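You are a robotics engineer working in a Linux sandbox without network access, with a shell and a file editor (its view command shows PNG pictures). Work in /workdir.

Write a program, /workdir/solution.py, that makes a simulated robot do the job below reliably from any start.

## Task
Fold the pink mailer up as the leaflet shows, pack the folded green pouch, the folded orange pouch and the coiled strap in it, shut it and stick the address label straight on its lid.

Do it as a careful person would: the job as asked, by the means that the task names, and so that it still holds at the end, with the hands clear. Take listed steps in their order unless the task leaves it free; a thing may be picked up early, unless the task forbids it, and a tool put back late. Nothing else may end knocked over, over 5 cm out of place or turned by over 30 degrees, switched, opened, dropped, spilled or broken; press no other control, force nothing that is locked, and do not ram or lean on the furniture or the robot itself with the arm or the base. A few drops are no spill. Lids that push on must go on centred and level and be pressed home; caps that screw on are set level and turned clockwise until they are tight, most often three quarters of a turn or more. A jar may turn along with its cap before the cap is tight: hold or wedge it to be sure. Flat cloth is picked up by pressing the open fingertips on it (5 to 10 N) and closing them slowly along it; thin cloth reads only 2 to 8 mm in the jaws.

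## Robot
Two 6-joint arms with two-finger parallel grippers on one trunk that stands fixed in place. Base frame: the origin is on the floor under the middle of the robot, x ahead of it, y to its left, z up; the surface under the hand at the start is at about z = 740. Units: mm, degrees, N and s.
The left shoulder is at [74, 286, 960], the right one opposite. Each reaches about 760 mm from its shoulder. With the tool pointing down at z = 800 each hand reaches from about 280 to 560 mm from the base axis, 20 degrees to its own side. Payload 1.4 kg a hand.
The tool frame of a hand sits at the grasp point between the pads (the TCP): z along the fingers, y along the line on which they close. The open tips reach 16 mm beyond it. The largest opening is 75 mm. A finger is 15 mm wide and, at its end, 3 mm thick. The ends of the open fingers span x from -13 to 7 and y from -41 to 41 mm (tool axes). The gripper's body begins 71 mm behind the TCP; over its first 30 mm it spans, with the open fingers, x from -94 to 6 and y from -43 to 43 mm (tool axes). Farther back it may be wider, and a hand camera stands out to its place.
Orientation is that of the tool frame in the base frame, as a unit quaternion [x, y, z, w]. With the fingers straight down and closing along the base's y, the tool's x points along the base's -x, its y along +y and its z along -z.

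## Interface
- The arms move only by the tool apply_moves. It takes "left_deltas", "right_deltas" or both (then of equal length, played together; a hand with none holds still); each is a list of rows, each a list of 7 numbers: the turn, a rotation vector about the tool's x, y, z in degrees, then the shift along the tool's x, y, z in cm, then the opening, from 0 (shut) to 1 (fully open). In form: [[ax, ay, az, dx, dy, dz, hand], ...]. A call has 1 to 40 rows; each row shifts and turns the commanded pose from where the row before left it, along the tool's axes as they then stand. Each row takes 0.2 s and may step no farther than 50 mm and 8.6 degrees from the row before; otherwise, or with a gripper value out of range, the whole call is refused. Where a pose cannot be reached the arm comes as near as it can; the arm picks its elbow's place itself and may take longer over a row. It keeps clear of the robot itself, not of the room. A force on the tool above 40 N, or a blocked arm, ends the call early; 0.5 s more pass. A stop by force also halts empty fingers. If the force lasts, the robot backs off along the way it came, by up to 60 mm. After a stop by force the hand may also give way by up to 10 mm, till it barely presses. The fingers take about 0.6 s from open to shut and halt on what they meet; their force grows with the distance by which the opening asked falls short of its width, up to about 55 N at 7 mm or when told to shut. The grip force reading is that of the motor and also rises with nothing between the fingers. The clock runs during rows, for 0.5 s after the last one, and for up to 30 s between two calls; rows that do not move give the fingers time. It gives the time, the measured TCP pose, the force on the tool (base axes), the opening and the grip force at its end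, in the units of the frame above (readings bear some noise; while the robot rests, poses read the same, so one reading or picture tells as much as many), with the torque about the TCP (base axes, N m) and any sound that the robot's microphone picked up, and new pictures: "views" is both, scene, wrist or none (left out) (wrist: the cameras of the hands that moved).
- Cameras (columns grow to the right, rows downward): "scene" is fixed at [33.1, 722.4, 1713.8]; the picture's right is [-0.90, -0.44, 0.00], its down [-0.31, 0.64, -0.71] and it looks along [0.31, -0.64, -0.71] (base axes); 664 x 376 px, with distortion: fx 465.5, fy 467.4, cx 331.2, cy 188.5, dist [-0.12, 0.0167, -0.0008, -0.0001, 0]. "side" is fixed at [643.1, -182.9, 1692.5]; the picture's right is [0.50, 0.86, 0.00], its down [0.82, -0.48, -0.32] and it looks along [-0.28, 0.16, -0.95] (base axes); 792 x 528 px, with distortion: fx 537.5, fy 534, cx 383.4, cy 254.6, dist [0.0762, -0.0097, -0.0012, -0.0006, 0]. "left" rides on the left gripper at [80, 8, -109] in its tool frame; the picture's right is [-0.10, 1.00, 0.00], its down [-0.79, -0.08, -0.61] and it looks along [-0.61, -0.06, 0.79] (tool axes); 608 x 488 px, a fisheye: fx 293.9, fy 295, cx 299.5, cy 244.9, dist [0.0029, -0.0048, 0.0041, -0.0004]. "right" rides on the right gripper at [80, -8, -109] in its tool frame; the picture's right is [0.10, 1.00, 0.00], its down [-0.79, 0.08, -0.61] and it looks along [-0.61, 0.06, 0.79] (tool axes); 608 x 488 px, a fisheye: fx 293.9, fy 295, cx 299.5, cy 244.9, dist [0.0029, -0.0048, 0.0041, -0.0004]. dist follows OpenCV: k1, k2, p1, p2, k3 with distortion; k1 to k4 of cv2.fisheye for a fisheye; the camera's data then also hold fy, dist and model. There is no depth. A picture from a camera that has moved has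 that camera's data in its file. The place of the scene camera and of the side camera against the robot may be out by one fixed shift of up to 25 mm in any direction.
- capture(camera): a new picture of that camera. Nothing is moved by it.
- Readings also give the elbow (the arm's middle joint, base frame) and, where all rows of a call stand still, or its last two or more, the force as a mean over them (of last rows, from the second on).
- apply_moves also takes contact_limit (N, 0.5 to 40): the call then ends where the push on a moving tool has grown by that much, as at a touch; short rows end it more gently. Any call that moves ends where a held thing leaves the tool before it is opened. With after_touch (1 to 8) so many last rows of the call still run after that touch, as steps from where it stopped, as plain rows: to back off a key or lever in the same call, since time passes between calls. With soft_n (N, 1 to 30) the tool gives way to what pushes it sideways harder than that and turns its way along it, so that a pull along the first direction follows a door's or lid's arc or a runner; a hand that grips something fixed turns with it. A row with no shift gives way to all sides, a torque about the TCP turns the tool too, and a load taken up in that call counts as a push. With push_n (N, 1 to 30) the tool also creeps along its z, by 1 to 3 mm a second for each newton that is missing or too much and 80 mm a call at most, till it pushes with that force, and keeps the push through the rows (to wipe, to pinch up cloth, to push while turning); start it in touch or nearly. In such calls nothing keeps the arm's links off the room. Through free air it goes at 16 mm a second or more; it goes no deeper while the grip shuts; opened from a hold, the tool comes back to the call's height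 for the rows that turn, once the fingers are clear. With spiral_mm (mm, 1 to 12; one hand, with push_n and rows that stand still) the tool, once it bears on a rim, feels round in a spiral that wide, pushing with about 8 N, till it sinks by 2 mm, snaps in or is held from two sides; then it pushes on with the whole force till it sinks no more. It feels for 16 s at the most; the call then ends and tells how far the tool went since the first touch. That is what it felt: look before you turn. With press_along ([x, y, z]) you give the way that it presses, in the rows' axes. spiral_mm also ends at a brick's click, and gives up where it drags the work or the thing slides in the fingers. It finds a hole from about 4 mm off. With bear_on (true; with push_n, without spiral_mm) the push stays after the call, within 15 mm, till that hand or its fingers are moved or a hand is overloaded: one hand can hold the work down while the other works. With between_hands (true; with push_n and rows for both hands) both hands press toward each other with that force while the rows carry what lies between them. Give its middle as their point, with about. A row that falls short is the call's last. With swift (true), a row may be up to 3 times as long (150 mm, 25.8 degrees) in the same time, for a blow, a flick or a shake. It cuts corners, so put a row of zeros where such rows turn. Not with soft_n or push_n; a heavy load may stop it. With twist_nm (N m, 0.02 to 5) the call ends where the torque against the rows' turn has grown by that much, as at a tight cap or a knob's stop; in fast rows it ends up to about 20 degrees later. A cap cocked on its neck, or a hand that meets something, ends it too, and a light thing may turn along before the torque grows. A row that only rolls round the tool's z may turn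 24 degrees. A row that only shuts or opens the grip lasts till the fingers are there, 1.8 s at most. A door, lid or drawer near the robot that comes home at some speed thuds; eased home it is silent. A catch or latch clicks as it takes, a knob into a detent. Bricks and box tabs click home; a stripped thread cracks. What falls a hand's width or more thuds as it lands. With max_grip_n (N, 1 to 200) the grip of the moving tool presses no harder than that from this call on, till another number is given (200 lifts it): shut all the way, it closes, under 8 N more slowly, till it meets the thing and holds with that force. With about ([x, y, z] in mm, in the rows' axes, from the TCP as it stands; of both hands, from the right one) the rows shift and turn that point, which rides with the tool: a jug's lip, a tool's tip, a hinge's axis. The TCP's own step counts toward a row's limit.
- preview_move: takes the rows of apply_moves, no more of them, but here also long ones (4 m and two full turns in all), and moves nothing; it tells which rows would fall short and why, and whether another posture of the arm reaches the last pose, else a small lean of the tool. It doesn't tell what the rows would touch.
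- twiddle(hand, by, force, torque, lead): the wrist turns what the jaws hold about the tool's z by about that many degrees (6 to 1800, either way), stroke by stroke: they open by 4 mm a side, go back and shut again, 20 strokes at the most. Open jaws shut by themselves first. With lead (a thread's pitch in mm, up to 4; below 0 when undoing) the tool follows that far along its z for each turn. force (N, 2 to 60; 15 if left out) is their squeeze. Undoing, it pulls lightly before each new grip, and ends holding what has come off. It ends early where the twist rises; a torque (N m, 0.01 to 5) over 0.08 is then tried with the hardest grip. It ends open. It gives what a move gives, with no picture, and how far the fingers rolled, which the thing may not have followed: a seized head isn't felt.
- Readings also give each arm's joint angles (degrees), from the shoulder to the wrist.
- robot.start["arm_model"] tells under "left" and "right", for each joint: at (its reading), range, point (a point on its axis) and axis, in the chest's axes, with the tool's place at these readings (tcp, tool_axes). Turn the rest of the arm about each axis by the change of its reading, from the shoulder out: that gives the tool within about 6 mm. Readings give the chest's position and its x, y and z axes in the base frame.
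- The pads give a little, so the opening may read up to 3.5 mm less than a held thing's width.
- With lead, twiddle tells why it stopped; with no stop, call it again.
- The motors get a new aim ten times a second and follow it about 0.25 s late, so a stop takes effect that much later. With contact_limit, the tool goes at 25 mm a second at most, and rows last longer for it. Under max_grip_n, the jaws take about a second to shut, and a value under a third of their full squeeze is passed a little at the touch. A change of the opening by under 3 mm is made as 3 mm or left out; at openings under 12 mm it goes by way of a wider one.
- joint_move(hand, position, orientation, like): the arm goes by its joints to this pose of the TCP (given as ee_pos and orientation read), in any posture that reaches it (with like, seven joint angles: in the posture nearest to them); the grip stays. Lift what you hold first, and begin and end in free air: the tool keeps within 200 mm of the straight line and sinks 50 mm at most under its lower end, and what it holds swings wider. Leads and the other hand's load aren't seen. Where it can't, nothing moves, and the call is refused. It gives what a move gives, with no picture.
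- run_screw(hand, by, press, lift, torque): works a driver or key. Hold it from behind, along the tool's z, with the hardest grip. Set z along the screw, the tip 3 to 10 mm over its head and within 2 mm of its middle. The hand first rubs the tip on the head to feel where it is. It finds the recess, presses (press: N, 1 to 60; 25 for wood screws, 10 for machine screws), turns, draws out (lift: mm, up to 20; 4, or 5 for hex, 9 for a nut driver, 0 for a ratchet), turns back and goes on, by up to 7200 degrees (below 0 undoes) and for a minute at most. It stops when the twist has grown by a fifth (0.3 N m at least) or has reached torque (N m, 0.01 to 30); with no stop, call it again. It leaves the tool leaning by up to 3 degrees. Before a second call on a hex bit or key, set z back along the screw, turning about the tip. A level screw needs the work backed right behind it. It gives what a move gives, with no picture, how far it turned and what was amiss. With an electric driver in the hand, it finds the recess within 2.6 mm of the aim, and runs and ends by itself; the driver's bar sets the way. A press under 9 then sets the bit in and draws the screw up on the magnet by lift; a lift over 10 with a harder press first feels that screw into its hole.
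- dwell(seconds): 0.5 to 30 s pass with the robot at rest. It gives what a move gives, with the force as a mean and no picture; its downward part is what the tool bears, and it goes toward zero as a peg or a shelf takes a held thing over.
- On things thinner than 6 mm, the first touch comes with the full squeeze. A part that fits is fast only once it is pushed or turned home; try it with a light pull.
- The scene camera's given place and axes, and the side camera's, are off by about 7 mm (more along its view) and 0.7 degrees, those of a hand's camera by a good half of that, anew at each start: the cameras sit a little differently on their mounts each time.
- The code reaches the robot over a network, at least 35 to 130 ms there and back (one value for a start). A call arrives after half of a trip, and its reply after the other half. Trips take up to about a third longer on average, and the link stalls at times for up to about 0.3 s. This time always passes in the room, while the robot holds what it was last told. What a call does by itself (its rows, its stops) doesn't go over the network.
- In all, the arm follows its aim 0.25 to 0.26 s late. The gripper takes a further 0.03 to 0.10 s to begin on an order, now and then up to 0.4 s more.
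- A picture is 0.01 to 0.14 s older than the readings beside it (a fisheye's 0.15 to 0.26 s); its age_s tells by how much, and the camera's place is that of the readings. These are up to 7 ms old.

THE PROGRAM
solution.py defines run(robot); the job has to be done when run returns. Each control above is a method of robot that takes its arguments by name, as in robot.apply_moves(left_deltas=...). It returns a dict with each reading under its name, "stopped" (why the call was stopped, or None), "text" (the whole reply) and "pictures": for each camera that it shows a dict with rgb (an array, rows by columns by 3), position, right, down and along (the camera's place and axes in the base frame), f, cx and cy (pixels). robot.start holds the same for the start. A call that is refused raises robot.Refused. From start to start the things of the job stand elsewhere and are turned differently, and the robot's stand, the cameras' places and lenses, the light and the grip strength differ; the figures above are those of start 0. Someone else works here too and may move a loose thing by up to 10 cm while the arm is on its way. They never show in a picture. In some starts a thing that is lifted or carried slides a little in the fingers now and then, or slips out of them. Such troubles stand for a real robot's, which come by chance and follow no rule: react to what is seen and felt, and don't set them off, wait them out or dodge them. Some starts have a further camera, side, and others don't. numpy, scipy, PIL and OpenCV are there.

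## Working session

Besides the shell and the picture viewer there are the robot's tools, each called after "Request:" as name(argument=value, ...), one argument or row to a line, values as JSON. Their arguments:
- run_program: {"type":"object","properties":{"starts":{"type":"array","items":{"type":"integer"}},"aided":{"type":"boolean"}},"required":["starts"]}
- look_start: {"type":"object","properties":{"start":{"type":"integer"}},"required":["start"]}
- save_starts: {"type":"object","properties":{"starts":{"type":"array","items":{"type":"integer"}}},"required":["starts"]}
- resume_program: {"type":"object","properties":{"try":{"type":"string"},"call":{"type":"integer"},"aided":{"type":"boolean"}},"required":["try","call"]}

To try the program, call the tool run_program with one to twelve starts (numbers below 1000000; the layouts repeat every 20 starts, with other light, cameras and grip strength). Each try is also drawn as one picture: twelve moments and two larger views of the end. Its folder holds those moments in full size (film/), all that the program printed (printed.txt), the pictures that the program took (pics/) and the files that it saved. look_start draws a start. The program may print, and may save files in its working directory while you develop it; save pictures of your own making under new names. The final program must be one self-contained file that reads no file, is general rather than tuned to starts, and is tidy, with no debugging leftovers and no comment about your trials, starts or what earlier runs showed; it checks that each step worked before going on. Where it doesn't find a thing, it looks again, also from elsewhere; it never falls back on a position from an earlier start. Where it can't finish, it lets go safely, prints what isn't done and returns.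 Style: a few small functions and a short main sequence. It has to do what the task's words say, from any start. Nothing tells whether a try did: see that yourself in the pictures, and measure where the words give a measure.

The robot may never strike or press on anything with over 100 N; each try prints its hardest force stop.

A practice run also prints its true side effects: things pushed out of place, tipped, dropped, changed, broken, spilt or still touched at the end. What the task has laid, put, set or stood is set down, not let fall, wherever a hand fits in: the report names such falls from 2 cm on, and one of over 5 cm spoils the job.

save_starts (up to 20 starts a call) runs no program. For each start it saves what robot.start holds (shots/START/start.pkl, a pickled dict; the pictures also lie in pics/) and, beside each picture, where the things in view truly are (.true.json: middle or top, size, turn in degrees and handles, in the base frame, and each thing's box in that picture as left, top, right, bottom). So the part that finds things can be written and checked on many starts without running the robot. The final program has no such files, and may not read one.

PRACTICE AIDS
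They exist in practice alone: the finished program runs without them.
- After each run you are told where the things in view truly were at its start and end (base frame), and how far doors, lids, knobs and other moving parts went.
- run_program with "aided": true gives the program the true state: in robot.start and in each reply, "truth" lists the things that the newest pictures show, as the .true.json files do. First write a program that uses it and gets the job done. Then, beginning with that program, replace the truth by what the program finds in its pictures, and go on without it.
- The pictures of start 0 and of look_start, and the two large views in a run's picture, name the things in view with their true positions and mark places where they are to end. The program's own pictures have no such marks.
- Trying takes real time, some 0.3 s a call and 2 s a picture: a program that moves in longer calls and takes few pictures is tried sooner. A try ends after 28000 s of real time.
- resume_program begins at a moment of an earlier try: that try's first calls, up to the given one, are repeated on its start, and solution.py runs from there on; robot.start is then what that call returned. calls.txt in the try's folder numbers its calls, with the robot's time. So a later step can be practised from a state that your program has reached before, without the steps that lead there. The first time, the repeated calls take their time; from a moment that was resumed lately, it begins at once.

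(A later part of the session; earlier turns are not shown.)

```bash
cd /workdir; cat src/e_fold.py
```

```text
# ---------------------------------------------------------------- holding the card

def hold(job, s, u, v, force=20, inward=8, forward=28, camera=NEAR):
    """Press the card down on the table with the shut fingertips."""
    def at(z, push=0):
        return job.way(s, (u, v, CARD + z), lean(inward, forward), camera, force=(0, 0, -push))
    job.travel(s, at(88))
    job.go(s, at(12))
    job.go(s, at(0), at(0, force), speed=30)


def release(job, s, height=88):
    job.go(s, unloaded(job.arms[s].goal), raised(job.arms[s].goal, height))


def grab(job, s):
    """Hold the tray down by its front wall."""
    def at(z, gap, push=0):
        return job.way(s, (56, -56.6, z), lean(40), OUT, gap, force=(0, 0, -push))
    job.travel(s, at(95, 30))
    job.go(s, at(42, 30))
    job.go(s, *[at(42, 0)] * 4, max_grip_n=200)
    if not 0.8 < job.gap(s) < 8:
        raise Trouble("the front wall is not between the fingers")
    job.go(s, at(42, 0, 12))


def ungrab(job, s):
    way = unloaded(job.arms[s].goal)
    job.go(s, way, way._replace(gap=36), withdrawn(way, 50)._replace(gap=36))


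def drag(job, box):
    """Slide the mailer by its front wall."""
    grab(job, LEFT)
    way = unloaded(job.arms[LEFT].goal)
    job.go(LEFT, way, way._replace(pose=box @ inv(job.box) @ way.pose), speed=50, spin=15)
    job.box = box
    ungrab(job, LEFT)
    job.rest(LEFT)
    job.look(RIGHT)


def straighten(job):
    """Turn the mailer back square to the robot, so that both arms keep their reach."""
    until(job, "straighten the mailer", lambda: abs(yaw_of(job.box) + 90) < 5.5, drag, job.stations[1])


def curl(job, s, point, toward, camera, tilt, force=23, span=71, forward=0):
    """Lift a flap's edge: one finger presses beside its crease, the other grips the edge and tilts up."""
    def at(z, angle, gap, push=0, draw=0):
        along = rot(toward, forward) @ (toward * polar(angle)[1] - Z * polar(angle)[0])
        return job.way(s, (*point, z), along, camera, gap, -push * Z - draw * toward, -toward,
                       share=np.interp(angle, (-3.5, 2.5), (0.25, 1)))

    job.travel(s, at(70, -3.5, 75), max_grip_n=200)
    for start, end in ((-3.5, -0.5), (-4.5, -1.5), (-3.5, 0.5)):
        job.go(s, at(14, start, 75), max_grip_n=200)
        job.go(s, at(CARD, start, 75), at(CARD, start, 75, force), speed=30)
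        job.go(s, *[at(CARD, a, span - 2, force, 2)._replace(gap=span - 14) for a in np.linspace(start, end, 14)], max_grip_n=6)
        gap = job.gap(s)
        if gap > span - 11.5:
            job.go(s, *[at(CARD, a, gap, force)._replace(gap=span - 19) for a in (2.5, tilt)], spin=18, max_grip_n=8)
            if job.gap(s) > span - 16:
                return
        job.go(s, raised(job.arms[s].goal, 0), raised(job.arms[s].goal, 14))
    raise Trouble("the fingers slid over the card's edge")


def uncurl(job, s):
    way = job.arms[s].goal._replace(gap=75)
    job.go(s, way._replace(load=way.load * 0.8), unloaded(way), raised(way, 60), max_grip_n=200)


def curl_side(job, s, tilt=33, forward=0):
    """Bend the end of a side up a little, so that a finger can get under it later."""
    near = np.clip(300 - job.box[0, 3], 0, 25)
    curl(job, s, (151, near - forward / 1.5), X, NEAR, tilt, forward=forward - near / 3)
    job.wait(1.4, s)
    uncurl(job, s)
    job.done.add(("curl", s))
    job.angles["inner", s] = 10
    job.look(s)


# ---------------------------------------------------------------- front and back walls

def wall_point(end, angle, radius, off=0):
    """(v, z) of a point this far from a wall's crease, and off its outer face."""
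    v, z = WALL_FOOT + radius * polar(angle) + off * polar(angle - 90)
    return end * v, z


def wall_force(end, angle, force):
    return 0, end * force * polar(angle + 90)[0], force * polar(angle + 90)[1]


def felt_angle(job, s, end):
    """A wall's angle, from the fingertip that presses on it."""
    _, v, z = job.tip(s)
    return np.degrees(np.arctan2(z - WALL_FOOT[1], end * v - WALL_FOOT[0])) % 360 - 2 * end


def press_over(job, s, end, at):
    """Press a wall far past upright, harder and harder, so that it springs back to upright."""
    name, angle = WALL[end], 138
    goal = 146 + 4 * sum((name, k) in job.done for k in range(3))
    for force in range(12, 30, 2):
        job.push(s, [at(angle + 2, force)] * 8, 20, 0)
        if job.lag(s) > 26:
            raise Trouble(f"the finger slid off the {name} wall")
        angle = min(felt_angle(job, s, end), 156)
        if angle >= goal:
            break
    job.push(s, [at(angle, 9)], 40, 0)
    job.wait(2, s)
    job.done.add((name, (goal - 146) // 4))
    job.angles.update({name: 88, **{(name + " ear", side): -25 for side in job.arms}})


def walls_unsure(end):
    return {WALL[end]: (0, 98), **{(WALL[end] + " ear", s): (-50, 10) for s in (RIGHT, LEFT)}}


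def back_way(job, angle, u, radius, leaning, bearing, force=0, off=0, steep=0):
    return job.way(RIGHT, (u, *wall_point(BACK, angle, radius, off)), slant(leaning, bearing),
                   force=wall_force(BACK, angle + steep, force))


def under_lid(job, angle):
    """The finger under the tuck, lifting the back wall and the lid as one."""
    return back_way(job, angle, np.interp(angle, (5, 25), (55, 48)), 198 - max(0, angle - 60) / 3, 62, 30 - angle / 3.2,
                    min(angle / 15, 1.2), min(angle / 10, 5))


def beside_lid(job, angle):
    return [back_way(job, angle, u, radius, leaning, 30 - angle / 3.2, off=5) for u, radius, leaning in ((205, 150, 45), (150, 200, 62))]


def lift_back(job):
    """The left hand tips the back wall up by its ear; the right one gets under the tuck and lifts."""
    job.travel(RIGHT, back_way(job, 35, 190, 150, 45, 30))
    job.go(RIGHT, back_way(job, 8, 125, 195, 60, 30))
    curl(job, LEFT, (110, 48), Y, OUT, 5, span=66)
    job.go(RIGHT, back_way(job, 2, 100, 198, 62, 30), back_way(job, 3, 56, 198, 62, 30), speed=60)
    uncurl(job, LEFT)
    hold(job, LEFT, 50, max(-35, max(245, job.table.edge + 35) - job.box[0, 3]), inward=25, forward=0, camera=OUT)
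    job.go(RIGHT, *[under_lid(job, a) for a in range(5, 81, 5)], speed=100)
    job.wait(1)
    job.go(RIGHT, *[unloaded(under_lid(job, a)) for a in range(75, 24, -10)], *beside_lid(job, 28)[::-1], speed=120)
    release(job, LEFT)
    job.rest(LEFT)
    job.look(RIGHT, {"back": (0, 80)})


def bend_back(job):
    """Fold the back wall far over, with the left hand on the side that lies flat."""
    start, room = max(job.angles["back"] - 10, 10), job.box[0, 3] - 235
    near = np.clip(310 - place(job.box, (-152, -15, 0))[0], 0, 85)
    hold(job, LEFT, 152, near / 3 - 15, inward=30, forward=-near / 4)
    job.travel(RIGHT, beside_lid(job, start + 15)[0])
    job.go(RIGHT, beside_lid(job, start)[1], unloaded(under_lid(job, start)))
    job.go(RIGHT, *[under_lid(job, a) for a in np.arange(start + 5, 96, 5)], speed=100)

    def over(angle, radius, leaning, off, steep=0):
        radius = max(48, min(radius, room / -polar(angle)[0]))
        return back_way(job, angle, 10, radius, leaning, 0, 250 / radius, off, steep)

    job.push(RIGHT, [over(105, 175, 55, 5), over(120, 150, 48, 5), over(135, 130, 42, 5)], 100, 0.6)
    job.push(RIGHT, [over(134, 100, 38, 4, 25), over(134, 70, 34, 3, 30), over(134, 45, 30, 3, 30)], 60, 0.6)
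    press_over(job, RIGHT, BACK, lambda angle, force: back_way(job, angle, 10, 48, 30, 0, force, 2, 12))
    job.go(RIGHT, *[back_way(job, *step) for step in (
        (140, 10, 48, 30, 0, 5, 3), (125, 30, 50, 42, 0, 2, 7), (105, 50, 50, 52, 0, 1, 8), (80, 70, 50, 52, 0, 0, 10),
        (70, 120, 50, 52, 0, 0, 22), (70, 190, 80, 45, 10, 0, 22))], speed=80)
    release(job, LEFT)
    job.rest(LEFT)
    job.look(RIGHT, walls_unsure(BACK))


def shove(job, station):
    """Push the mailer forward by its back wall with both hands."""
    def both(*steps):
        forward = np.interp(job.box[0, 3], (260, 320), (20, 34))
        return {s: [job.way(s, (78, v, z), lean(24, forward), OUT, frame=box) for v, z, box in steps] for s in job.arms}
    job.move(both((15, 90, job.box), (30, 16, job.box)))
    job.move(both(*[(56, 16, blend(job.box, station, t)) for t in np.linspace(0, 1, 4)]), 50)
    job.box = station
    job.move(both((25, 20, station), (10, 90, station)))
    job.rest(LEFT)
    job.look(RIGHT, {"back": (50, 110)})


def front_way(job, s, angle, force=0, radius=48, off=2.5, steep=0, u=78, inward=34):
    """A finger on the front wall; it pushes a little toward the middle, so that the mailer does not turn."""
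    point = (u, *wall_point(FRONT, angle, radius, off))
    forward = min(np.interp(angle, (45, 90, 140), (33, 36, 26)), (place(job.box, point * np.array([s, 1, 1]))[0] - 205) / 2.4)
    push = wall_force(FRONT, angle + steep, force) - force * np.interp(angle, (105, 130), (0.3, 0)) * X
    return job.way(s, point, lean(np.interp(angle, (45, 90), (18, inward)), forward), OUT, force=push)


def under_front(job, angle, force=0, out=0, radius=None):
    """The left finger under the front wall's edge, with its tip on the wall once that is steep enough."""
    radius = radius or np.interp(angle, (20, 60), (53, 50))
    return front_way(job, LEFT, angle, force, radius + out, np.interp(angle, (20, 70), (12, 2.5)) + out / 3,
                     np.interp(angle, (20, 55, 70, 100), (37, 2, -5, 12)), np.interp(angle, (90, 120), (70, 78)), 32)


def lift_front(job):
    """The right hand tips the mailer back by its lid, so that the left one can get under the front wall and lift it."""
    def on_lid(tipped, radius=215):
        return job.way(RIGHT, (12, *wall_point(BACK, job.angles["back"] - tipped, radius, -3)), lean(25, 40), OUT)

    def prop(out, z, press=0):
        way = under_front(job, 20, out=out, radius=46)
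        return raised(way, z + 1)._replace(load=wrench(way.pose, -press * Z))

    job.travel(LEFT, prop(30, 90))
    job.go(LEFT, prop(30, 12))
    job.travel(RIGHT, on_lid(-16))
    job.go(RIGHT, on_lid(-5))
    job.go(RIGHT, on_lid(8, 206), on_lid(19, 196), speed=45)
    job.go(LEFT, prop(28, 4), prop(0, 4), prop(0, 0, 5), speed=40)
    job.go(RIGHT, on_lid(-5, 205), on_lid(-24, 190), speed=60)
    hold(job, RIGHT, 20, -2, 21, 26, 10, OUT)
    job.push(LEFT, [under_front(job, a, force) for a, force in ((20, 4.8), (32, 4.6), (44, 4.4), (56, 4.4))], 30, 0.7)
    job.push(LEFT, [under_front(job, a, 4.8) for a in (70, 82, 92)], 30, 0.7)
    job.push(LEFT, [under_front(job, 80, 2), under_front(job, 62), under_front(job, 45, out=16),
                    raised(under_front(job, 45, out=20), 65)], 60, 0.5)
    release(job, RIGHT)
    job.rest(RIGHT)
    job.look(LEFT, {"front": (0, 80)})


def bend_front(job):
    """Fold the front wall far over, with the right hand on the base."""
    def at(*arguments, **options):
        return front_way(job, LEFT, *arguments, **options)
    start = min(job.angles["front"], 70)
    hold(job, RIGHT, 18, 28, 21, 31, 19, OUT)
    job.travel(LEFT, at(75, 0, 105, 14))
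    job.go(LEFT, at(start + 5, 0, 85, 18), at(start, 0, 54, 16))
    job.push(LEFT, [under_front(job, a, min((a - start - 4) / 11, 5), radius=53) for a in np.linspace(start + 10, 135, 9)], share=0.7)
    press_over(job, LEFT, FRONT, lambda angle, force: at(angle, force, off=1.5, steep=15))
    job.go(LEFT, at(140, 5), at(120, 2), at(100), at(80), at(70), at(70, 0, 100, 10), speed=60)
    release(job, RIGHT)
    job.rest(RIGHT)
    job.look(LEFT, walls_unsure(FRONT))


def fold_walls(job):
    """Fold the back wall and the front wall up."""
    for s in job.arms:
        until(job, "curl a side", lambda: ("curl", s) in job.done, curl_side, s, tries=4)
    until(job, "lift the back wall", lambda: job.angles["back"] > 18, lift_back, tries=4)
    until(job, "fold the back wall", lambda: job.angles["back"] > 76, bend_back)
    until(job, "move the mailer up", lambda: job.box[0, 3] > job.stations[1][0, 3] - 16, shove, job.stations[1])
    until(job, "lift the front wall", lambda: job.angles["front"] > 33, lift_front, tries=4)
    until(job, "fold the front wall", lambda: job.angles["front"] > 78, bend_front)


# ---------------------------------------------------------------- ears and sides

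def fold_ear(job, s, end):
    name = (WALL[end] + " ear", s)
    wall = polar(min(job.angles[WALL[end]], 90) - 2)
    up, inward = np.r_[0, end * wall[0], wall[1]], np.r_[0, -end * wall[1], wall[0]]

    def at(angle, off=5, force=0, height=18, radius=None):
        c, n = polar(angle)
        radial, onward = c * X + n * inward, c * inward - n * X
        radius = radius or np.interp(angle, (-40, 10), (52, 38))
        point = np.array([92.4, end * WALL_FOOT[0], WALL_FOOT[1]]) + height * up + radius * radial - off * onward
        if end == BACK:
            return job.way(s, point, slant(48, np.interp(angle, (-30, 0, 70, 150), (10, 15, 45, 80))), force=force * onward)
        return job.way(s, point - np.interp(angle, (110, 150), (5, 0)) * onward,
                       slant(np.interp(angle, (-25, 15), (38, 46)), np.interp(angle, (30, 55, 90), (30, 18, -2))), OUT, force=force * onward)

    start = np.clip(job.angles[name] - 4, -48, -15)
    high, low = (90, 70) if end == BACK else (50, 50)
    job.travel(s, at(start, 14, height=95, radius=high))
    job.go(s, at(start, 16, height=30, radius=low), at(start, 16))
    for angles in (np.linspace(start, 65, 10), np.linspace(75, 150, 9)):
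        job.go(s, *[at(a, 5, min(1.6, (a - start) / 15)) for a in angles], speed=70)
        if job.lag(s) > 22:
            raise Trouble(f"the {name[0]} is stuck")
    job.wait(2, s)
    job.go(s, *[at(a) for a in (130, 105, 85, 65)], at(55, 15, height=80, radius=65), speed=90)
    job.angles[name] = 86
    job.done.add(name)


def ears_in(job, s):
    return all((wall + " ear", s) in job.done and job.angles[wall + " ear", s] > 45 for wall in WALL.values())


def fold_ears(job, s):
    job.look(s, {(wall + " ear", s): (-50, 90) for wall in WALL.values()})
    hold(job, -s, 38, -16, inward=6, forward=20)
    for end in (BACK, FRONT):
        if job.angles[WALL[end] + " ear", s] < 45 or (WALL[end] + " ear", s) not in job.done:
            fold_ear(job, s, end)
    release(job, -s)
    job.rest(-s)
    job.look(s, {(wall + " ear", s): (-50, 90) for wall in WALL.values()})


def true_up_walls(job, s):
    """Push the back and the front wall to upright again; their creases keep them there."""
    def back(angle, off=9, u=121, radius=125, force=0):
        return job.way(s, (u, *wall_point(BACK, angle, radius, off)), slant(58, 9), force=wall_force(BACK, angle, force))

    def front(angle, force, radius, off):
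        return front_way(job, s, angle, force, radius, off, u=70, inward=20)

    if job.angles["back"] < 88:
        start = job.angles["back"] - 5
        job.travel(s, back(100, 0, 195, 145))
        job.go(s, back(start, 12, 180), back(start, 12))
        if job.lag(s) > 15:
            raise Trouble("the finger did not get behind the lid")
        job.go(s, back(start + 6), back(94, force=0.5), speed=60)
        job.go(s, back(84), back(82, 12, 180), back(100, 0, 195, 145))
    job.travel(s, front(62, 0, 135, 10))
    job.go(s, front(62, 0, 45, 10))
    job.go(s, front(92, 1, 45, 2), speed=40)
    job.go(s, front(78, 0, 45, 10), front(78, 0, 135, 10))
    job.angles.update(back=89, front=88)


def side_names(s):
    return [(name, s) for name in ("outer", "top", "inner")]


def side_point(outer, inner, radius, off):
    """(u, z) of a point on a side's inner wall, this far from its crease and off its lower face."""
    return (95.7, 1.4) + 61.1 * polar(outer) + 6.8 * polar((outer + inner) / 2) + radius * polar(inner) + off * polar(inner - 90)


def prop_side(job, s):
    """Lift a side by its curled end with the pad of one finger, so that it stays half way up."""
    def at(outer, inner, grip=0, force=0, out=0, up=0):
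        u, z = side_point(outer, inner, 59, 1.4)
        push = force * polar(inner + 90) - grip * polar(inner)
        return job.way(s, (u + out, -5, z + up), lean(20, 30), NEAR, 45, (push[0], 0, push[1]), X,
                       np.interp(inner, (8, 25, 70), (6, 9, 17)))
    hold(job, -s, 16, -3, inward=13, forward=29)
    job.travel(s, at(0, 8, out=9, up=90))
    job.go(s, at(0, 8, out=9, up=15))
    job.go(s, at(0, 8, out=9), at(0, 8), at(0, 8, 3.5), speed=25)
    job.go(s, *[at(a, b, np.interp(a, (6, 28), (3.5, 0)), min(1.2, a / 5))
                for a, b in ((2, 12), (6, 20), (12, 30), (20, 42), (30, 54), (42, 67))], speed=25)
    job.go(s, *[at(a, a + 26, 0, 1.6) for a in (55, 68, 82)], speed=50)
    job.go(s, at(60, 78), at(42, 58), at(42, 58, out=8, up=45), speed=80)
    release(job, -s)
    job.rest(-s)
    job.look(s, dict(zip(side_names(s), ((0, 70), (0, 30), (0, 45)))))
    if job.angles["outer", s] < 10 and job.angles["top", s] + job.angles["inner", s] < 12:
        curl_side(job, s, 25, 30)


def straddle(job, s, point, inward, forward, gap, force, pad):
    """Open fingers astride a side, with one fingertip at (u, z) and pushing with (u, z) newtons."""
    R = rot(Y, inward)
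    return job.way(s, np.insert(point, 1, 28), R @ rot(X, forward) @ -Z, R @ NEAR, gap, np.insert(force, 1, 0), pad)


def rolling(job, s, angle, radius, inward, forward, force=2.5, steep=0):
    """One finger turns the inner wall in while the other backs the outer wall."""
    point = (95.7, 62.5) + 6.8 * polar(min(angle - 20, 175)) + radius * polar(angle) + 1.4 * polar(angle - 90)
    gap = min(75, (np.interp(angle, (140, 180), (104, 98.5)) - point[0]) / polar(inward)[0])
    return straddle(job, s, point, inward, forward, gap, force * polar(angle + 90 + steep), -X)


def raise_side(job, s):
    """Push a propped side on till its outer wall stands, then bend its top over by a push close to the crease."""
    def at(outer, inner, force=0, off=3):
        u, z = side_point(outer, inner, 40, off)
        return job.way(s, (u, 28, z), slant(56, 15 + outer / 3.5), force=force * np.insert(polar(inner + 90), 1, 0))
    outer, _, inner = np.cumsum([job.angles[name] for name in side_names(s)])
    job.travel(s, raised(at(outer, inner, off=55), 85))
    job.go(s, at(outer, inner, off=30), at(outer, inner, off=12))
    job.go(s, *[at(a, b, force) for a, b, force in np.linspace((outer, inner, 1), (90, 112, 2), 6)], speed=60)
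    for radius in (9.5, 13, 16):
        job.push(s, [rolling(job, s, 112, 24, 52, 34, 2, 30), rolling(job, s, 112, radius, 50, 34, 2.8, 33)], 25, 1, 25)
        job.catch_up([s], Z, 4)
        job.push(s, [rolling(job, s, 120, radius, 49, 34, 4.5), rolling(job, s, 135, radius, 48, 35, 7, 6)], 25, 1, 25)
        height = job.tip(s)[2]
        job.push(s, [rolling(job, s, 160, radius, 45, 37, 8, 5)], 25, 1, 25)
        job.push(s, [rolling(job, s, 190, radius, 42, 39, 9)], 25, 1, 25)
        if job.tip(s)[2] < height - 9:
            job.push(s, [rolling(job, s, 190, 20, 38, 41, 4), rolling(job, s, 190, 38, 33, 43)], 25, 1, 25)
            return
        job.push(s, [rolling(job, s, 135, radius, 48, 35, 2), rolling(job, s, 112, 30, 52, 34, 1.5, -30)], 25, 1, 25)
    raise Trouble("the side's top does not bend over")


def raise_again(job, s):
    """Stand up a side that has been rolled over and has sprung back, with the inner finger above it."""
    def at(outer, force=0, off=1.5):
        return straddle(job, s, (95.7, 1.4) + 46 * polar(outer) + off * polar(outer - 90), 55, 32, 62, force * polar(outer + 90), X)
    job.travel(s, raised(at(45, off=35), 90))
    job.go(s, at(45, off=35), at(42, off=8))
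    job.push(s, [at(a, force) for a, force in ((50, 0), (65, 1), (80, 2), (90, 2.5))], 40, 1, 25)
    job.push(s, [rolling(job, s, 185, 38, 33, 43)], 40, 1, 25)


def seat_side(job, s):
    """Pinch the rolled side, which brings its tabs over their slots, and press them home with the palm."""
    def at(z, gap, push=0):
        way = job.way(s, (97.5 - max(gap, 9) / 2, 30, z), lean(0, 47), gap=gap)
        return way._replace(load=wrench(way.pose, -push * Z, np.array([6, 0, -71])))

    clicks, holder = job.clicks, job.arms[-s].goal
    job.push(s, [rolling(job, s, *step) for step in ((205, 41, 24, 45), (220, 45, 12, 47), (236, 48, 3, 47))] + [at(18, 36, 1)], 30, 0, 20)
    job.done.add(("rolled", s))
    job.go(-s, holder._replace(load=wrench(holder.pose, -8 * Z)))
    if job.tip(s)[2] < 34:
        job.go(s, *[at(18, gap) for gap in (32, 28, 24, 20, 16, 0, 0, 0)], speed=20)
    if 5 < job.gap(s) < 11.5:
        job.go(s, at(16, 0, 3), at(13, 0, 14), speed=15)
        for push in (15, 20, 25, 28):
            job.go(s, *[at(13, 0, push)] * 4, max_grip_n=9)
            if job.clicks > clicks + 1:
                break
        job.go(s, *[at(13, 14, min(push - 5, 16))] * 2, at(18, 30), max_grip_n=9)
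    job.go(s, *[at(18, 30)] * 2, raised(at(18, 30), 75), max_grip_n=200)
    return job.clicks > clicks


def roll_side(job, s):
    """Fold a side up, roll it over the ears and click its tabs into their slots."""
    chain, again = side_names(s), ("rolled", s) in job.done
    until(job, "lift a side", lambda: again or job.angles["outer", s] > 28, prop_side, s, tries=4)
    hold(job, -s, 44, -16, inward=7, forward=20)
    if again:
        raise_again(job, s)
    else:
        true_up_walls(job, s)
        raise_side(job, s)
    job.angles.update(zip(chain, (50, 48, 64)))
    if seat_side(job, s):
        locked = chain + [(wall + " ear", s) for wall in WALL.values()]
        job.angles.update(dict.fromkeys(locked, 90), back=88, front=88)
        job.fixed.update(locked)
    release(job, -s)
    job.rest(-s)
    job.look(s, {} if chain[0] in job.fixed else {chain[0]: (40, 90)})


def fold_sides(job):
    """Turn the four ears in, then fold both sides up and roll them over."""
    for s in (RIGHT, LEFT):
        straighten(job)
        until(job, "fold the ears in", lambda: ears_in(job, s), fold_ears, s)
    for s in (LEFT, RIGHT):
        straighten(job)
        until(job, "roll a side over", lambda: ("inner", s) in job.fixed, roll_side, s, tries=4)
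    job.fixed.update(WALL.values())
    job.angles.update(back=90, front=90)
    job.done.add("tray")
```

```bash
cd /workdir; cat src/f_close.py
```

```text
# ---------------------------------------------------------------- the lid

def lid_frame(lid):
    return hinge(np.r_[0, LID_HINGE], X, lid)


def lid_point(lid, radius, off=0):
    """(v, z) of a point on the lid, this far from its hinge and off its outer face."""
    return LID_HINGE + radius * polar(lid + 90) + off * polar(lid)


def tuck_point(lid, tuck, radius, off):
    return lid_point(lid, LID_LENGTH) + radius * polar(lid + tuck + 90) + off * polar(lid + tuck)


def fold_wing(job, s):
    """Fold a wing far over; a second time lower and harder, since the tuck is folded by then."""
    def at(angle, off=5, force=0, radius=39):
        c, n = polar(angle)
        radial, onward = np.array([c, -n, 0]), np.array([-n, -c, 0])
        point = np.r_[85, LID_HINGE] + (54 - 12 * again) * Z + (radius - 3 * again) * radial - off * onward
        along = slant(np.interp(angle, (0, 150), (52, 56)) + 11 * again, np.interp(angle, (-20, 0, 70, 160), (0, 8, 45, 85)))
        return job.way(s, place(lid_frame(job.angles["lid"] + c * min(force, 2.8) * 4), point), along, force=force * onward)

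    again = "wing caught" in job.done
    grab(job, -s)
    job.travel(s, at(90, 90, radius=60))
    job.go(s, at(0, 26, radius=95), at(0, 24))
    job.push(s, [at(a, 5, min(np.interp(a, (120, 160), (2.8, 3.3 + 0.7 * again)), a / 8)) for a in range(0, 161, 10)], 70)
    job.wait(2.5, s)
    job.push(s, [at(a) for a in (135, 110, 85, 65)] + [at(60, 30, radius=80)], 90, 1.2)
    job.angles["wing", s] = 91
    job.done.add(("wing", s))
    ungrab(job, -s)
    job.rest(-s)
    job.look(s, {("wing", s): (0, 110), "lid": (-25, 25)})


def crease_tuck(job):
    """Pinch the tuck and turn it about its crease."""
    def at(tuck, lid, gap=0, moment=0, back=0):
        frame = lid_frame(job.angles["lid"] + lid) @ hinge(np.array([0, 56.6, 171.9]), X, tuck)
        way = job.way(RIGHT, place(frame, (58, 56.6, 203.9 + back)), frame[:3, :3] @ lean(20), OUT, gap, (0, moment / 0.11, 0))
        lever = (place(job.box @ frame, (58, 56.6, 171.9)) - place(way.pose, TIP)) / 1000
        return way._replace(load=way.load + np.r_[0, 0, 0, job.box[:3, 0] * moment + np.cross(lever, way.load[:3])])
    grab(job, LEFT)
    job.travel(RIGHT, job.way(RIGHT, (150, -20, 250), lean(20, 35), OUT, 60))
    job.go(RIGHT, at(45, -15, 60, back=75), at(25, -3, 60, back=45), at(20, 0, 60))
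    job.go(RIGHT, *[at(20, 0)] * 5, max_grip_n=15)
    if job.gap(RIGHT) > 0.8:
        job.push(RIGHT, [at(tuck, lid, moment=0.19) for tuck, lid in ((40, -3), (65, -8), (88, -16), (108, -26))], 100, 1, 30)
        job.wait(2)
        job.push(RIGHT, [at(85, -10, moment=0.08), at(65, -3), at(65, -3, 40), at(65, -3, 40, back=45)], 100, 1, 30)
    else:
        job.go(RIGHT, at(20, 0, 60), at(25, -3, 60, back=45), at(45, -15, 60, back=75))
    job.go(RIGHT, job.way(RIGHT, (140, -50, 230), lean(25, 35), OUT), max_grip_n=200)
    ungrab(job, LEFT)
    job.rest(LEFT)
    job.look(RIGHT, {"tuck": (0, 110), "lid": (-25, 25)})


def nose(job, lid, tuck, force, forward, off=2.5, radius=12, u=10, inward=18, gap=30, tilt=0):
    """The fingertip nearer the robot on the tuck's outer face."""
    R = rot(X, forward)
    return job.way(RIGHT, (u, *tuck_point(lid, tuck, radius, off)), R @ lean(inward), R @ OUT, gap,
                   -force * np.r_[0, polar(tilt)[::-1]], -Y)


def felt_tuck(job, radius):
    """The tuck's angle, from how near to the lid's hinge the fingertip on it has come."""
    angles = np.arange(60, 175)
    reach = [np.linalg.norm(tuck_point(0, a, radius, 3.5) - LID_HINGE) for a in angles]
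    return angles[np.argmin(np.abs(reach - np.linalg.norm(job.tip(RIGHT)[1:] - LID_HINGE)))]


def bend_tuck(job):
    """Press the tuck far over, harder and harder, so that it springs back to square with the lid."""
    def at(lid, tuck, force, off=3.5, radius=40):
        lid += lean_back
        return nose(job, lid, tuck, force, np.interp(lid + tuck, (60, 150), (25, 62)), off, radius, 35, 22, 0, max(90 - lid - tuck, -22))
    start, lean_back = job.angles["tuck"], job.angles["lid"] + 4
    grab(job, LEFT)
    job.travel(RIGHT, job.way(RIGHT, (140, -40, 235), lean(25, 35), OUT))
    job.go(RIGHT, at(-4, start, 0, 30, 50), at(-4, start, 0, 12))
    job.push(RIGHT, [at(np.interp(a, (58, 80, 100, 150), (-4, 5, 3, -10)), a, min(4.6, (a - start) * 0.09))
                     for a in np.linspace(start, 150, 11)])
    for force in np.arange(5.5, 12):
        job.push(RIGHT, [at(-10, 152, force)] * 4)
        if felt_tuck(job, 40) > 146:
            break
    if felt_tuck(job, 40) > 128:
        job.done.add("tuck")
    job.wait(1.5)
    job.push(RIGHT, [at(-6, 130, 1), at(-4, 105, 0), at(-4, 85, 0), at(-4, 80, 0, 20)], 70)
    job.go(RIGHT, job.way(RIGHT, (140, -40, 215), lean(25, 35), OUT))
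    ungrab(job, LEFT)
    job.rest(LEFT)
    job.look(RIGHT, {"tuck": (30, 120), "lid": (-25, 25)})


def tip_lid(job):
    """Press on the tuck, farther out if need be, till the upright lid starts to come forward."""
    lid, tuck = job.angles["lid"], job.angles["tuck"]
    job.travel(RIGHT, job.way(RIGHT, (130, -10, 215), lean(20, 22), OUT, 30))
    for radius in (13.5, 20, 26):
        job.go(RIGHT, nose(job, lid, tuck, 0, 22, 18, radius))
        job.go(RIGHT, nose(job, lid, tuck, 0, 22, radius=radius), *[
            nose(job, angle, tuck + bend, force, forward, radius=radius, tilt=tilt) for angle, bend, force, forward, tilt in (
                (lid + 3, 4, 5, 21, 14), (max(10, lid + 8), 10, 5, 17, 10), (max(20, lid + 10), 8, 4.3, 11, 3))], speed=30)
        if (place(job.arms[RIGHT].true_pose(), TIP) - place(job.arms[RIGHT].goal.pose, TIP)) @ (X + Z) < 3:
            return
        job.go(RIGHT, nose(job, lid + 6, tuck, 0, 20, 8, radius), speed=30)
    raise Trouble("the lid does not come forward")


def lower_lid(job):
    """Lower the lid with one finger on it and one on the tuck, steer the tuck inside, and press the lid home."""
    rest, tuck = job.angles["lid"], job.angles["tuck"]

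    def wedge(lid, tuck, on_lid, on_tuck, force, off=2.5):
        a, b = lid_point(lid, LID_LENGTH - on_lid, off), tuck_point(lid, tuck, on_tuck, off)
        R = rot(X, np.degrees(np.arctan2(*(a - b)[::-1])))
        return job.way(RIGHT, (10, *(a + b) / 2), R @ lean(18), R @ OUT, np.linalg.norm(a - b),
                       (0, 0, -force * np.clip((lid - rest) / 40, 0, 1)))

    def top(lid, force, forward=-5, off=2.5):
        return job.way(RIGHT, (10, *lid_point(lid, LID_LENGTH - 30, off)), rot(X, forward) @ lean(18), OUT, 50, (0, 0, -force), Y)

    def follow(speed, *ways):
        job.go(RIGHT, *ways, speed=speed)
        if job.lag(RIGHT) > 18:
            job.done = job.done - {("wing", s) for s in job.arms} | {"wing caught"}
            raise Trouble("the lid is caught")

    if rest < 25:
        tip_lid(job)
        follow(40, nose(job, max(30, rest + 12), tuck + 5, 3.2, 5), wedge(42, tuck + 3, 20, 20, 2.4), wedge(50, tuck + 3, 20, 20, 2))
        expected = job.box
        job.angles.update(lid=42, tuck=105)
        with contextlib.suppress(Trouble):
            job.look(LEFT, {"lid": (20, 70), "tuck": (80, 130)})
        if apart(expected, job.box)[0] < 14:
            job.box = expected
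    else:
        way = wedge(min(rest, 70), tuck, 34, 30, 0, 6)
        job.travel(RIGHT, withdrawn(way, 60))
        job.go(RIGHT, way, speed=60)
    if rest < 62:
        follow(30, wedge(50, tuck, 34, 34, 1, 4), wedge(50, tuck, 36, 36, 1.5))
        follow(30, wedge(52, 105, 36, 36, 1.8), wedge(54, 118, 36, 36, 1.8))
        follow(30, wedge(62, 118, 35, 33, 2.2), wedge(69, 114, 35, 29, 2.2))
    follow(20, wedge(72, 112, 35, 28, 3.2), wedge(77, 106, 33, 21, 3.4))
    force = 3.2 * np.clip((85 - rest) / 40, 0, 1)
    follow(20, top(77, force, 20), top(78, force, 0))
    follow(20, top(84, 3.5), top(90, 4))
    job.go(RIGHT, top(90, 14), speed=30)
    job.wait(3)
    job.go(RIGHT, top(90, 0), top(90, 0, off=75))
    job.angles.update(lid=90, tuck=90)
    job.look(RIGHT, {"lid": (0, 92), "tuck": (30, 120)})


def shut_lid(job):
    """Fold the wings and the tuck in, as far as they need it, and lower the lid."""
    if job.angles["lid"] < 25:
        for s in (LEFT, RIGHT):
            until(job, "fold a wing", lambda: ("wing", s) in job.done and job.angles["wing", s] > 70, fold_wing, s)
        until(job, "move the tray up", lambda: job.box[0, 3] > 402, drag, flat(422, job.box[1, 3], -90))
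        until(job, "crease the tuck", lambda: job.angles["tuck"] > 35, crease_tuck)
        until(job, "fold the tuck", lambda: "tuck" in job.done and job.angles["tuck"] > 64, bend_tuck)
    lower_lid(job)


def close_mailer(job):
    until(job, "shut the lid", lambda: job.angles["lid"] > 85, shut_lid, tries=4)
    job.angles.update({"lid": 90, "tuck": 90, ("wing", RIGHT): 90, ("wing", LEFT): 90})
    job.fixed.update(CREASES)


# ---------------------------------------------------------------- the label

LABEL_PLACE = flat(19, 0, 0, 0)
LID_TOP = 63.0
Pinch = namedtuple("Pinch", "camera pitch turn")


def label_way(job, frame, pinch, v, z, gap=0):
    """The left hand at the near end of a label, one finger over it and one under."""
    R = rot(X, -pinch.pitch) @ rot(Z, pinch.turn)
    return job.way(LEFT, (0, v, z), R @ Y, R @ (pinch.camera * X), gap, frame=frame)


def press_way(job, u, v, z, force=0, box=None):
    return job.way(RIGHT, (u, v, z), lean(35, -5), OUT, force=(0, 0, -force), frame=box)


def plan_label(job):
    """A pinch that reaches the label on its feeder, and a pose of the mailer in which it reaches the lid."""
    left, right = job.arms[LEFT], job.arms[RIGHT]
    pinches = [Pinch(*p) for p in block((1, -1), (32, 37, 42), (0, 10, -10, 20, -20))]
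    pinches = [p for p in pinches if all(left.reaches(label_way(job, job.things["label"], p, v, z), 4) for v, z in ((-29, 75), (-50, 100)))]
    moves = block((0, 20, 40, 60, 80), (0, -8, -16, -24, -32, -40, 8, 16))

    def cost(option):
        pinch, (ahead, turn) = option
        return (pinch.pitch - 32) / 4 + abs(pinch.turn) / 4 + ahead / 30 + abs(turn) / 8 + (ahead > 0 or turn != 0)

    for pinch, (ahead, turn) in sorted(itertools.product(pinches, moves), key=cost):
        box = job.box @ flat(0, ahead + abs(turn) * 1.2, turn, 0)
        if (job.table.intrusion([(-110, 130, -60, 80)], box) == 0 and right.reaches(press_way(job, 25, 35, LID_TOP, box=box), 6)
                and all(left.reaches(label_way(job, box @ LABEL_PLACE, pinch, v, z), 7) for v, z in ((-15, 115), (-27, 68), (-50, 72)))):
            return pinch, box
    raise Trouble("the label cannot be brought to the lid")


def push_mailer(job):
    """Push the shut mailer by its front wall with both hands, to where the label can be laid on it."""
    box = plan_label(job)[1]

    def both(*steps):
        return {s: [job.way(s, (78, v, z), lean(24, 18), OUT, frame=frame) for v, z, frame in steps] for s in job.arms}

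    job.move(both((-78, 105, job.box), (-76, 28, job.box)))
    job.move(both(*[(-60, 28, blend(job.box, box, t)) for t in np.linspace(0, 1, 4)], (-57, 28, box)), 50, 15)
    job.box = box
    job.move(both((-76, 30, box), (-78, 105, box)))
    job.rest(LEFT)
    job.look(RIGHT)


def see_label(job):
    """Measure the label on its feeder from close above."""
    for _ in range(3):
        label = job.things["label"]
        toward = (job.arms[LEFT].points[0] - label[:3, 3]) * (1, 1, 0)
        ways = (job.way(LEFT, (back, 0, 165), lean(leaning), OUT, 75, frame=flat(*label[:2, 3], np.degrees(np.arctan2(toward[1], toward[0])) + 180 + turn))
                for turn in (0, -35, -70) for leaning, back in ((10, 10), (25, 55), (40, 100)))
        way = next((way for way in ways if job.arms[LEFT].reaches(way, 6)), None)
        if way:
            job.travel(LEFT, way, max_grip_n=200)
            score, job.things["label"] = find_exactly("label", [job.view(LEFT)], label, 130)
            if score > 0.4 and apart(label, job.things["label"])[0] < 40:
                return
        if not way or score < 0.4:
            locate(job, "label")
    raise Trouble("the label is not seen clearly")


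def take_label(job, pinch):
    """Pinch the end that hangs over the feeder and peel the label off."""
    def at(v, z, gap=0):
        return label_way(job, job.things["label"], pinch, v, z, gap)
    job.travel(LEFT, at(-45, 140, 24))
    job.go(LEFT, at(-52, 82, 24))
    job.go(LEFT, at(-45, 76, 24), at(-29, 75, 24), speed=40)
    job.go(LEFT, *[at(-29, 75)] * 5, max_grip_n=30)
    job.go(LEFT, at(-31, 90), at(-35, 115), speed=20)
    job.go(LEFT, at(-35, 150), speed=40)


def above_label(job, u):
    return job.way(RIGHT, (u, 60, 160), lean(0, 20), gap=75)


def label_in_hand(job, pinch):
    """How the label hangs in the fingers over the lid, seen by the other hand, against how it should."""
    job.go(RIGHT, above_label(job, 19))
    frame = job.box @ LABEL_PLACE @ pose(rot(X, -pinch.pitch - 4), (0, -15, 125)) @ flat(0, 29, 0, -LOOKS["label"].height)
    score, seen = find("label", [job.view(RIGHT)], frame, 24, 1, np.arange(-30, 31, 1), 1)
    job.go(RIGHT, above_label(job, 170))
    if score < 0.3:
        raise Trouble("the label is not in the fingers")
    return inv(frame) @ seen


def stick_label(job):
    """Lay the label on the lid far end first, hold it there while the fingers let go, and press it on."""
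    see_label(job)
    pinch, _ = plan_label(job)
    take_label(job, pinch)
    frame = job.box @ LABEL_PLACE

    def at(v, z, gap=0):
        return label_way(job, frame, pinch, v, z, gap)

    job.travel(RIGHT, above_label(job, 170))
    job.travel(LEFT, at(-15, 150))
    job.go(LEFT, at(-15, 125))
    slip = label_in_hand(job, pinch)
    frame = frame @ inv(flat(slip[0, 3], np.clip(slip[1, 3], -6, 6), yaw_of(slip), 0))
    job.travel(RIGHT, press_way(job, 130, 40, 110))
    job.go(LEFT, at(-15, 108), speed=60)
    job.go(LEFT, at(-15, 101 + (pinch.pitch - 32)), at(-21, 88), at(-26, 76), at(-27, 68), speed=20)
    job.done.add("label laid")
    job.go(RIGHT, press_way(job, 25, 25, 90), press_way(job, 25, 25, 70))
    job.go(RIGHT, press_way(job, 25, 25, 61), press_way(job, 25, 25, 61, 8), speed=30)
    job.go(LEFT, at(-26, 70, 8), at(-25, 72, 12), at(-25, 72, 12), at(-52, 72, 12), speed=20)
    job.go(LEFT, at(-45, 125, 12))
    job.rest(LEFT)
    for u, v in ((0, 30), (38, 30), (19, 0), (0, -30), (38, -30)):
        job.go(RIGHT, raised(job.arms[RIGHT].goal, 0), raised(job.arms[RIGHT].goal, 12), press_way(job, u, v, 72),
               press_way(job, u, v, 62), press_way(job, u, v, 61, 7), speed=45)
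    release(job, RIGHT, 70)
    job.look(RIGHT)


def label_is_on(job):
    """Whether the label is seen lying straight on the lid."""
    if "label laid" not in job.done:
        return False
    job.travel(RIGHT, job.way(RIGHT, (50, 0, 140), lean(15), OUT, 75))
    plane = job.box @ LABEL_PLACE @ pose(p=(0, 0, LID_TOP - LOOKS["label"].height))
    score, seen = find("label", [job.view(RIGHT)], plane, 30, 1.5, np.arange(-30, 31, 1.5), 1)
    job.rest(RIGHT)
    if score < 0.3 or abs(yaw_of(inv(plane) @ seen)) > 10:
        raise Trouble("the label does not lie straight on the lid")
    return True


def label_mailer(job):
    """Stick the address label on the lid."""
    until(job, "bring the mailer within reach", lambda: apart(plan_label(job)[1], job.box)[0] < 1, push_mailer)
    until(job, "stick the label on", lambda: label_is_on(job), stick_label)


def pack(job):
    """Pack the green pouch, the orange pouch and the strap."""
    for name in ITEMS:
        until(job, f"pack the {name}", lambda: name in job.done, pack_item, name, tries=4)


STAGES = (survey, make_room, fold_walls, fold_sides, pack, close_mailer, label_mailer)


def run(robot):
    cv2.setNumThreads(1)
    job, left = Job(robot), list(STAGES)
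    try:
        while left:
            left[0](job)
            left.pop(0)
        print("The mailer is folded, packed, shut and labelled.")
    except Trouble as trouble:
        print(f"Stopped: {trouble}. Not done: {', '.join(stage.__name__.replace('_', ' ') for stage in left)}.")
        try:
            job.let_go()
        except Trouble as further:
            print(f"The hands could not be drawn back fully: {further}.")
```

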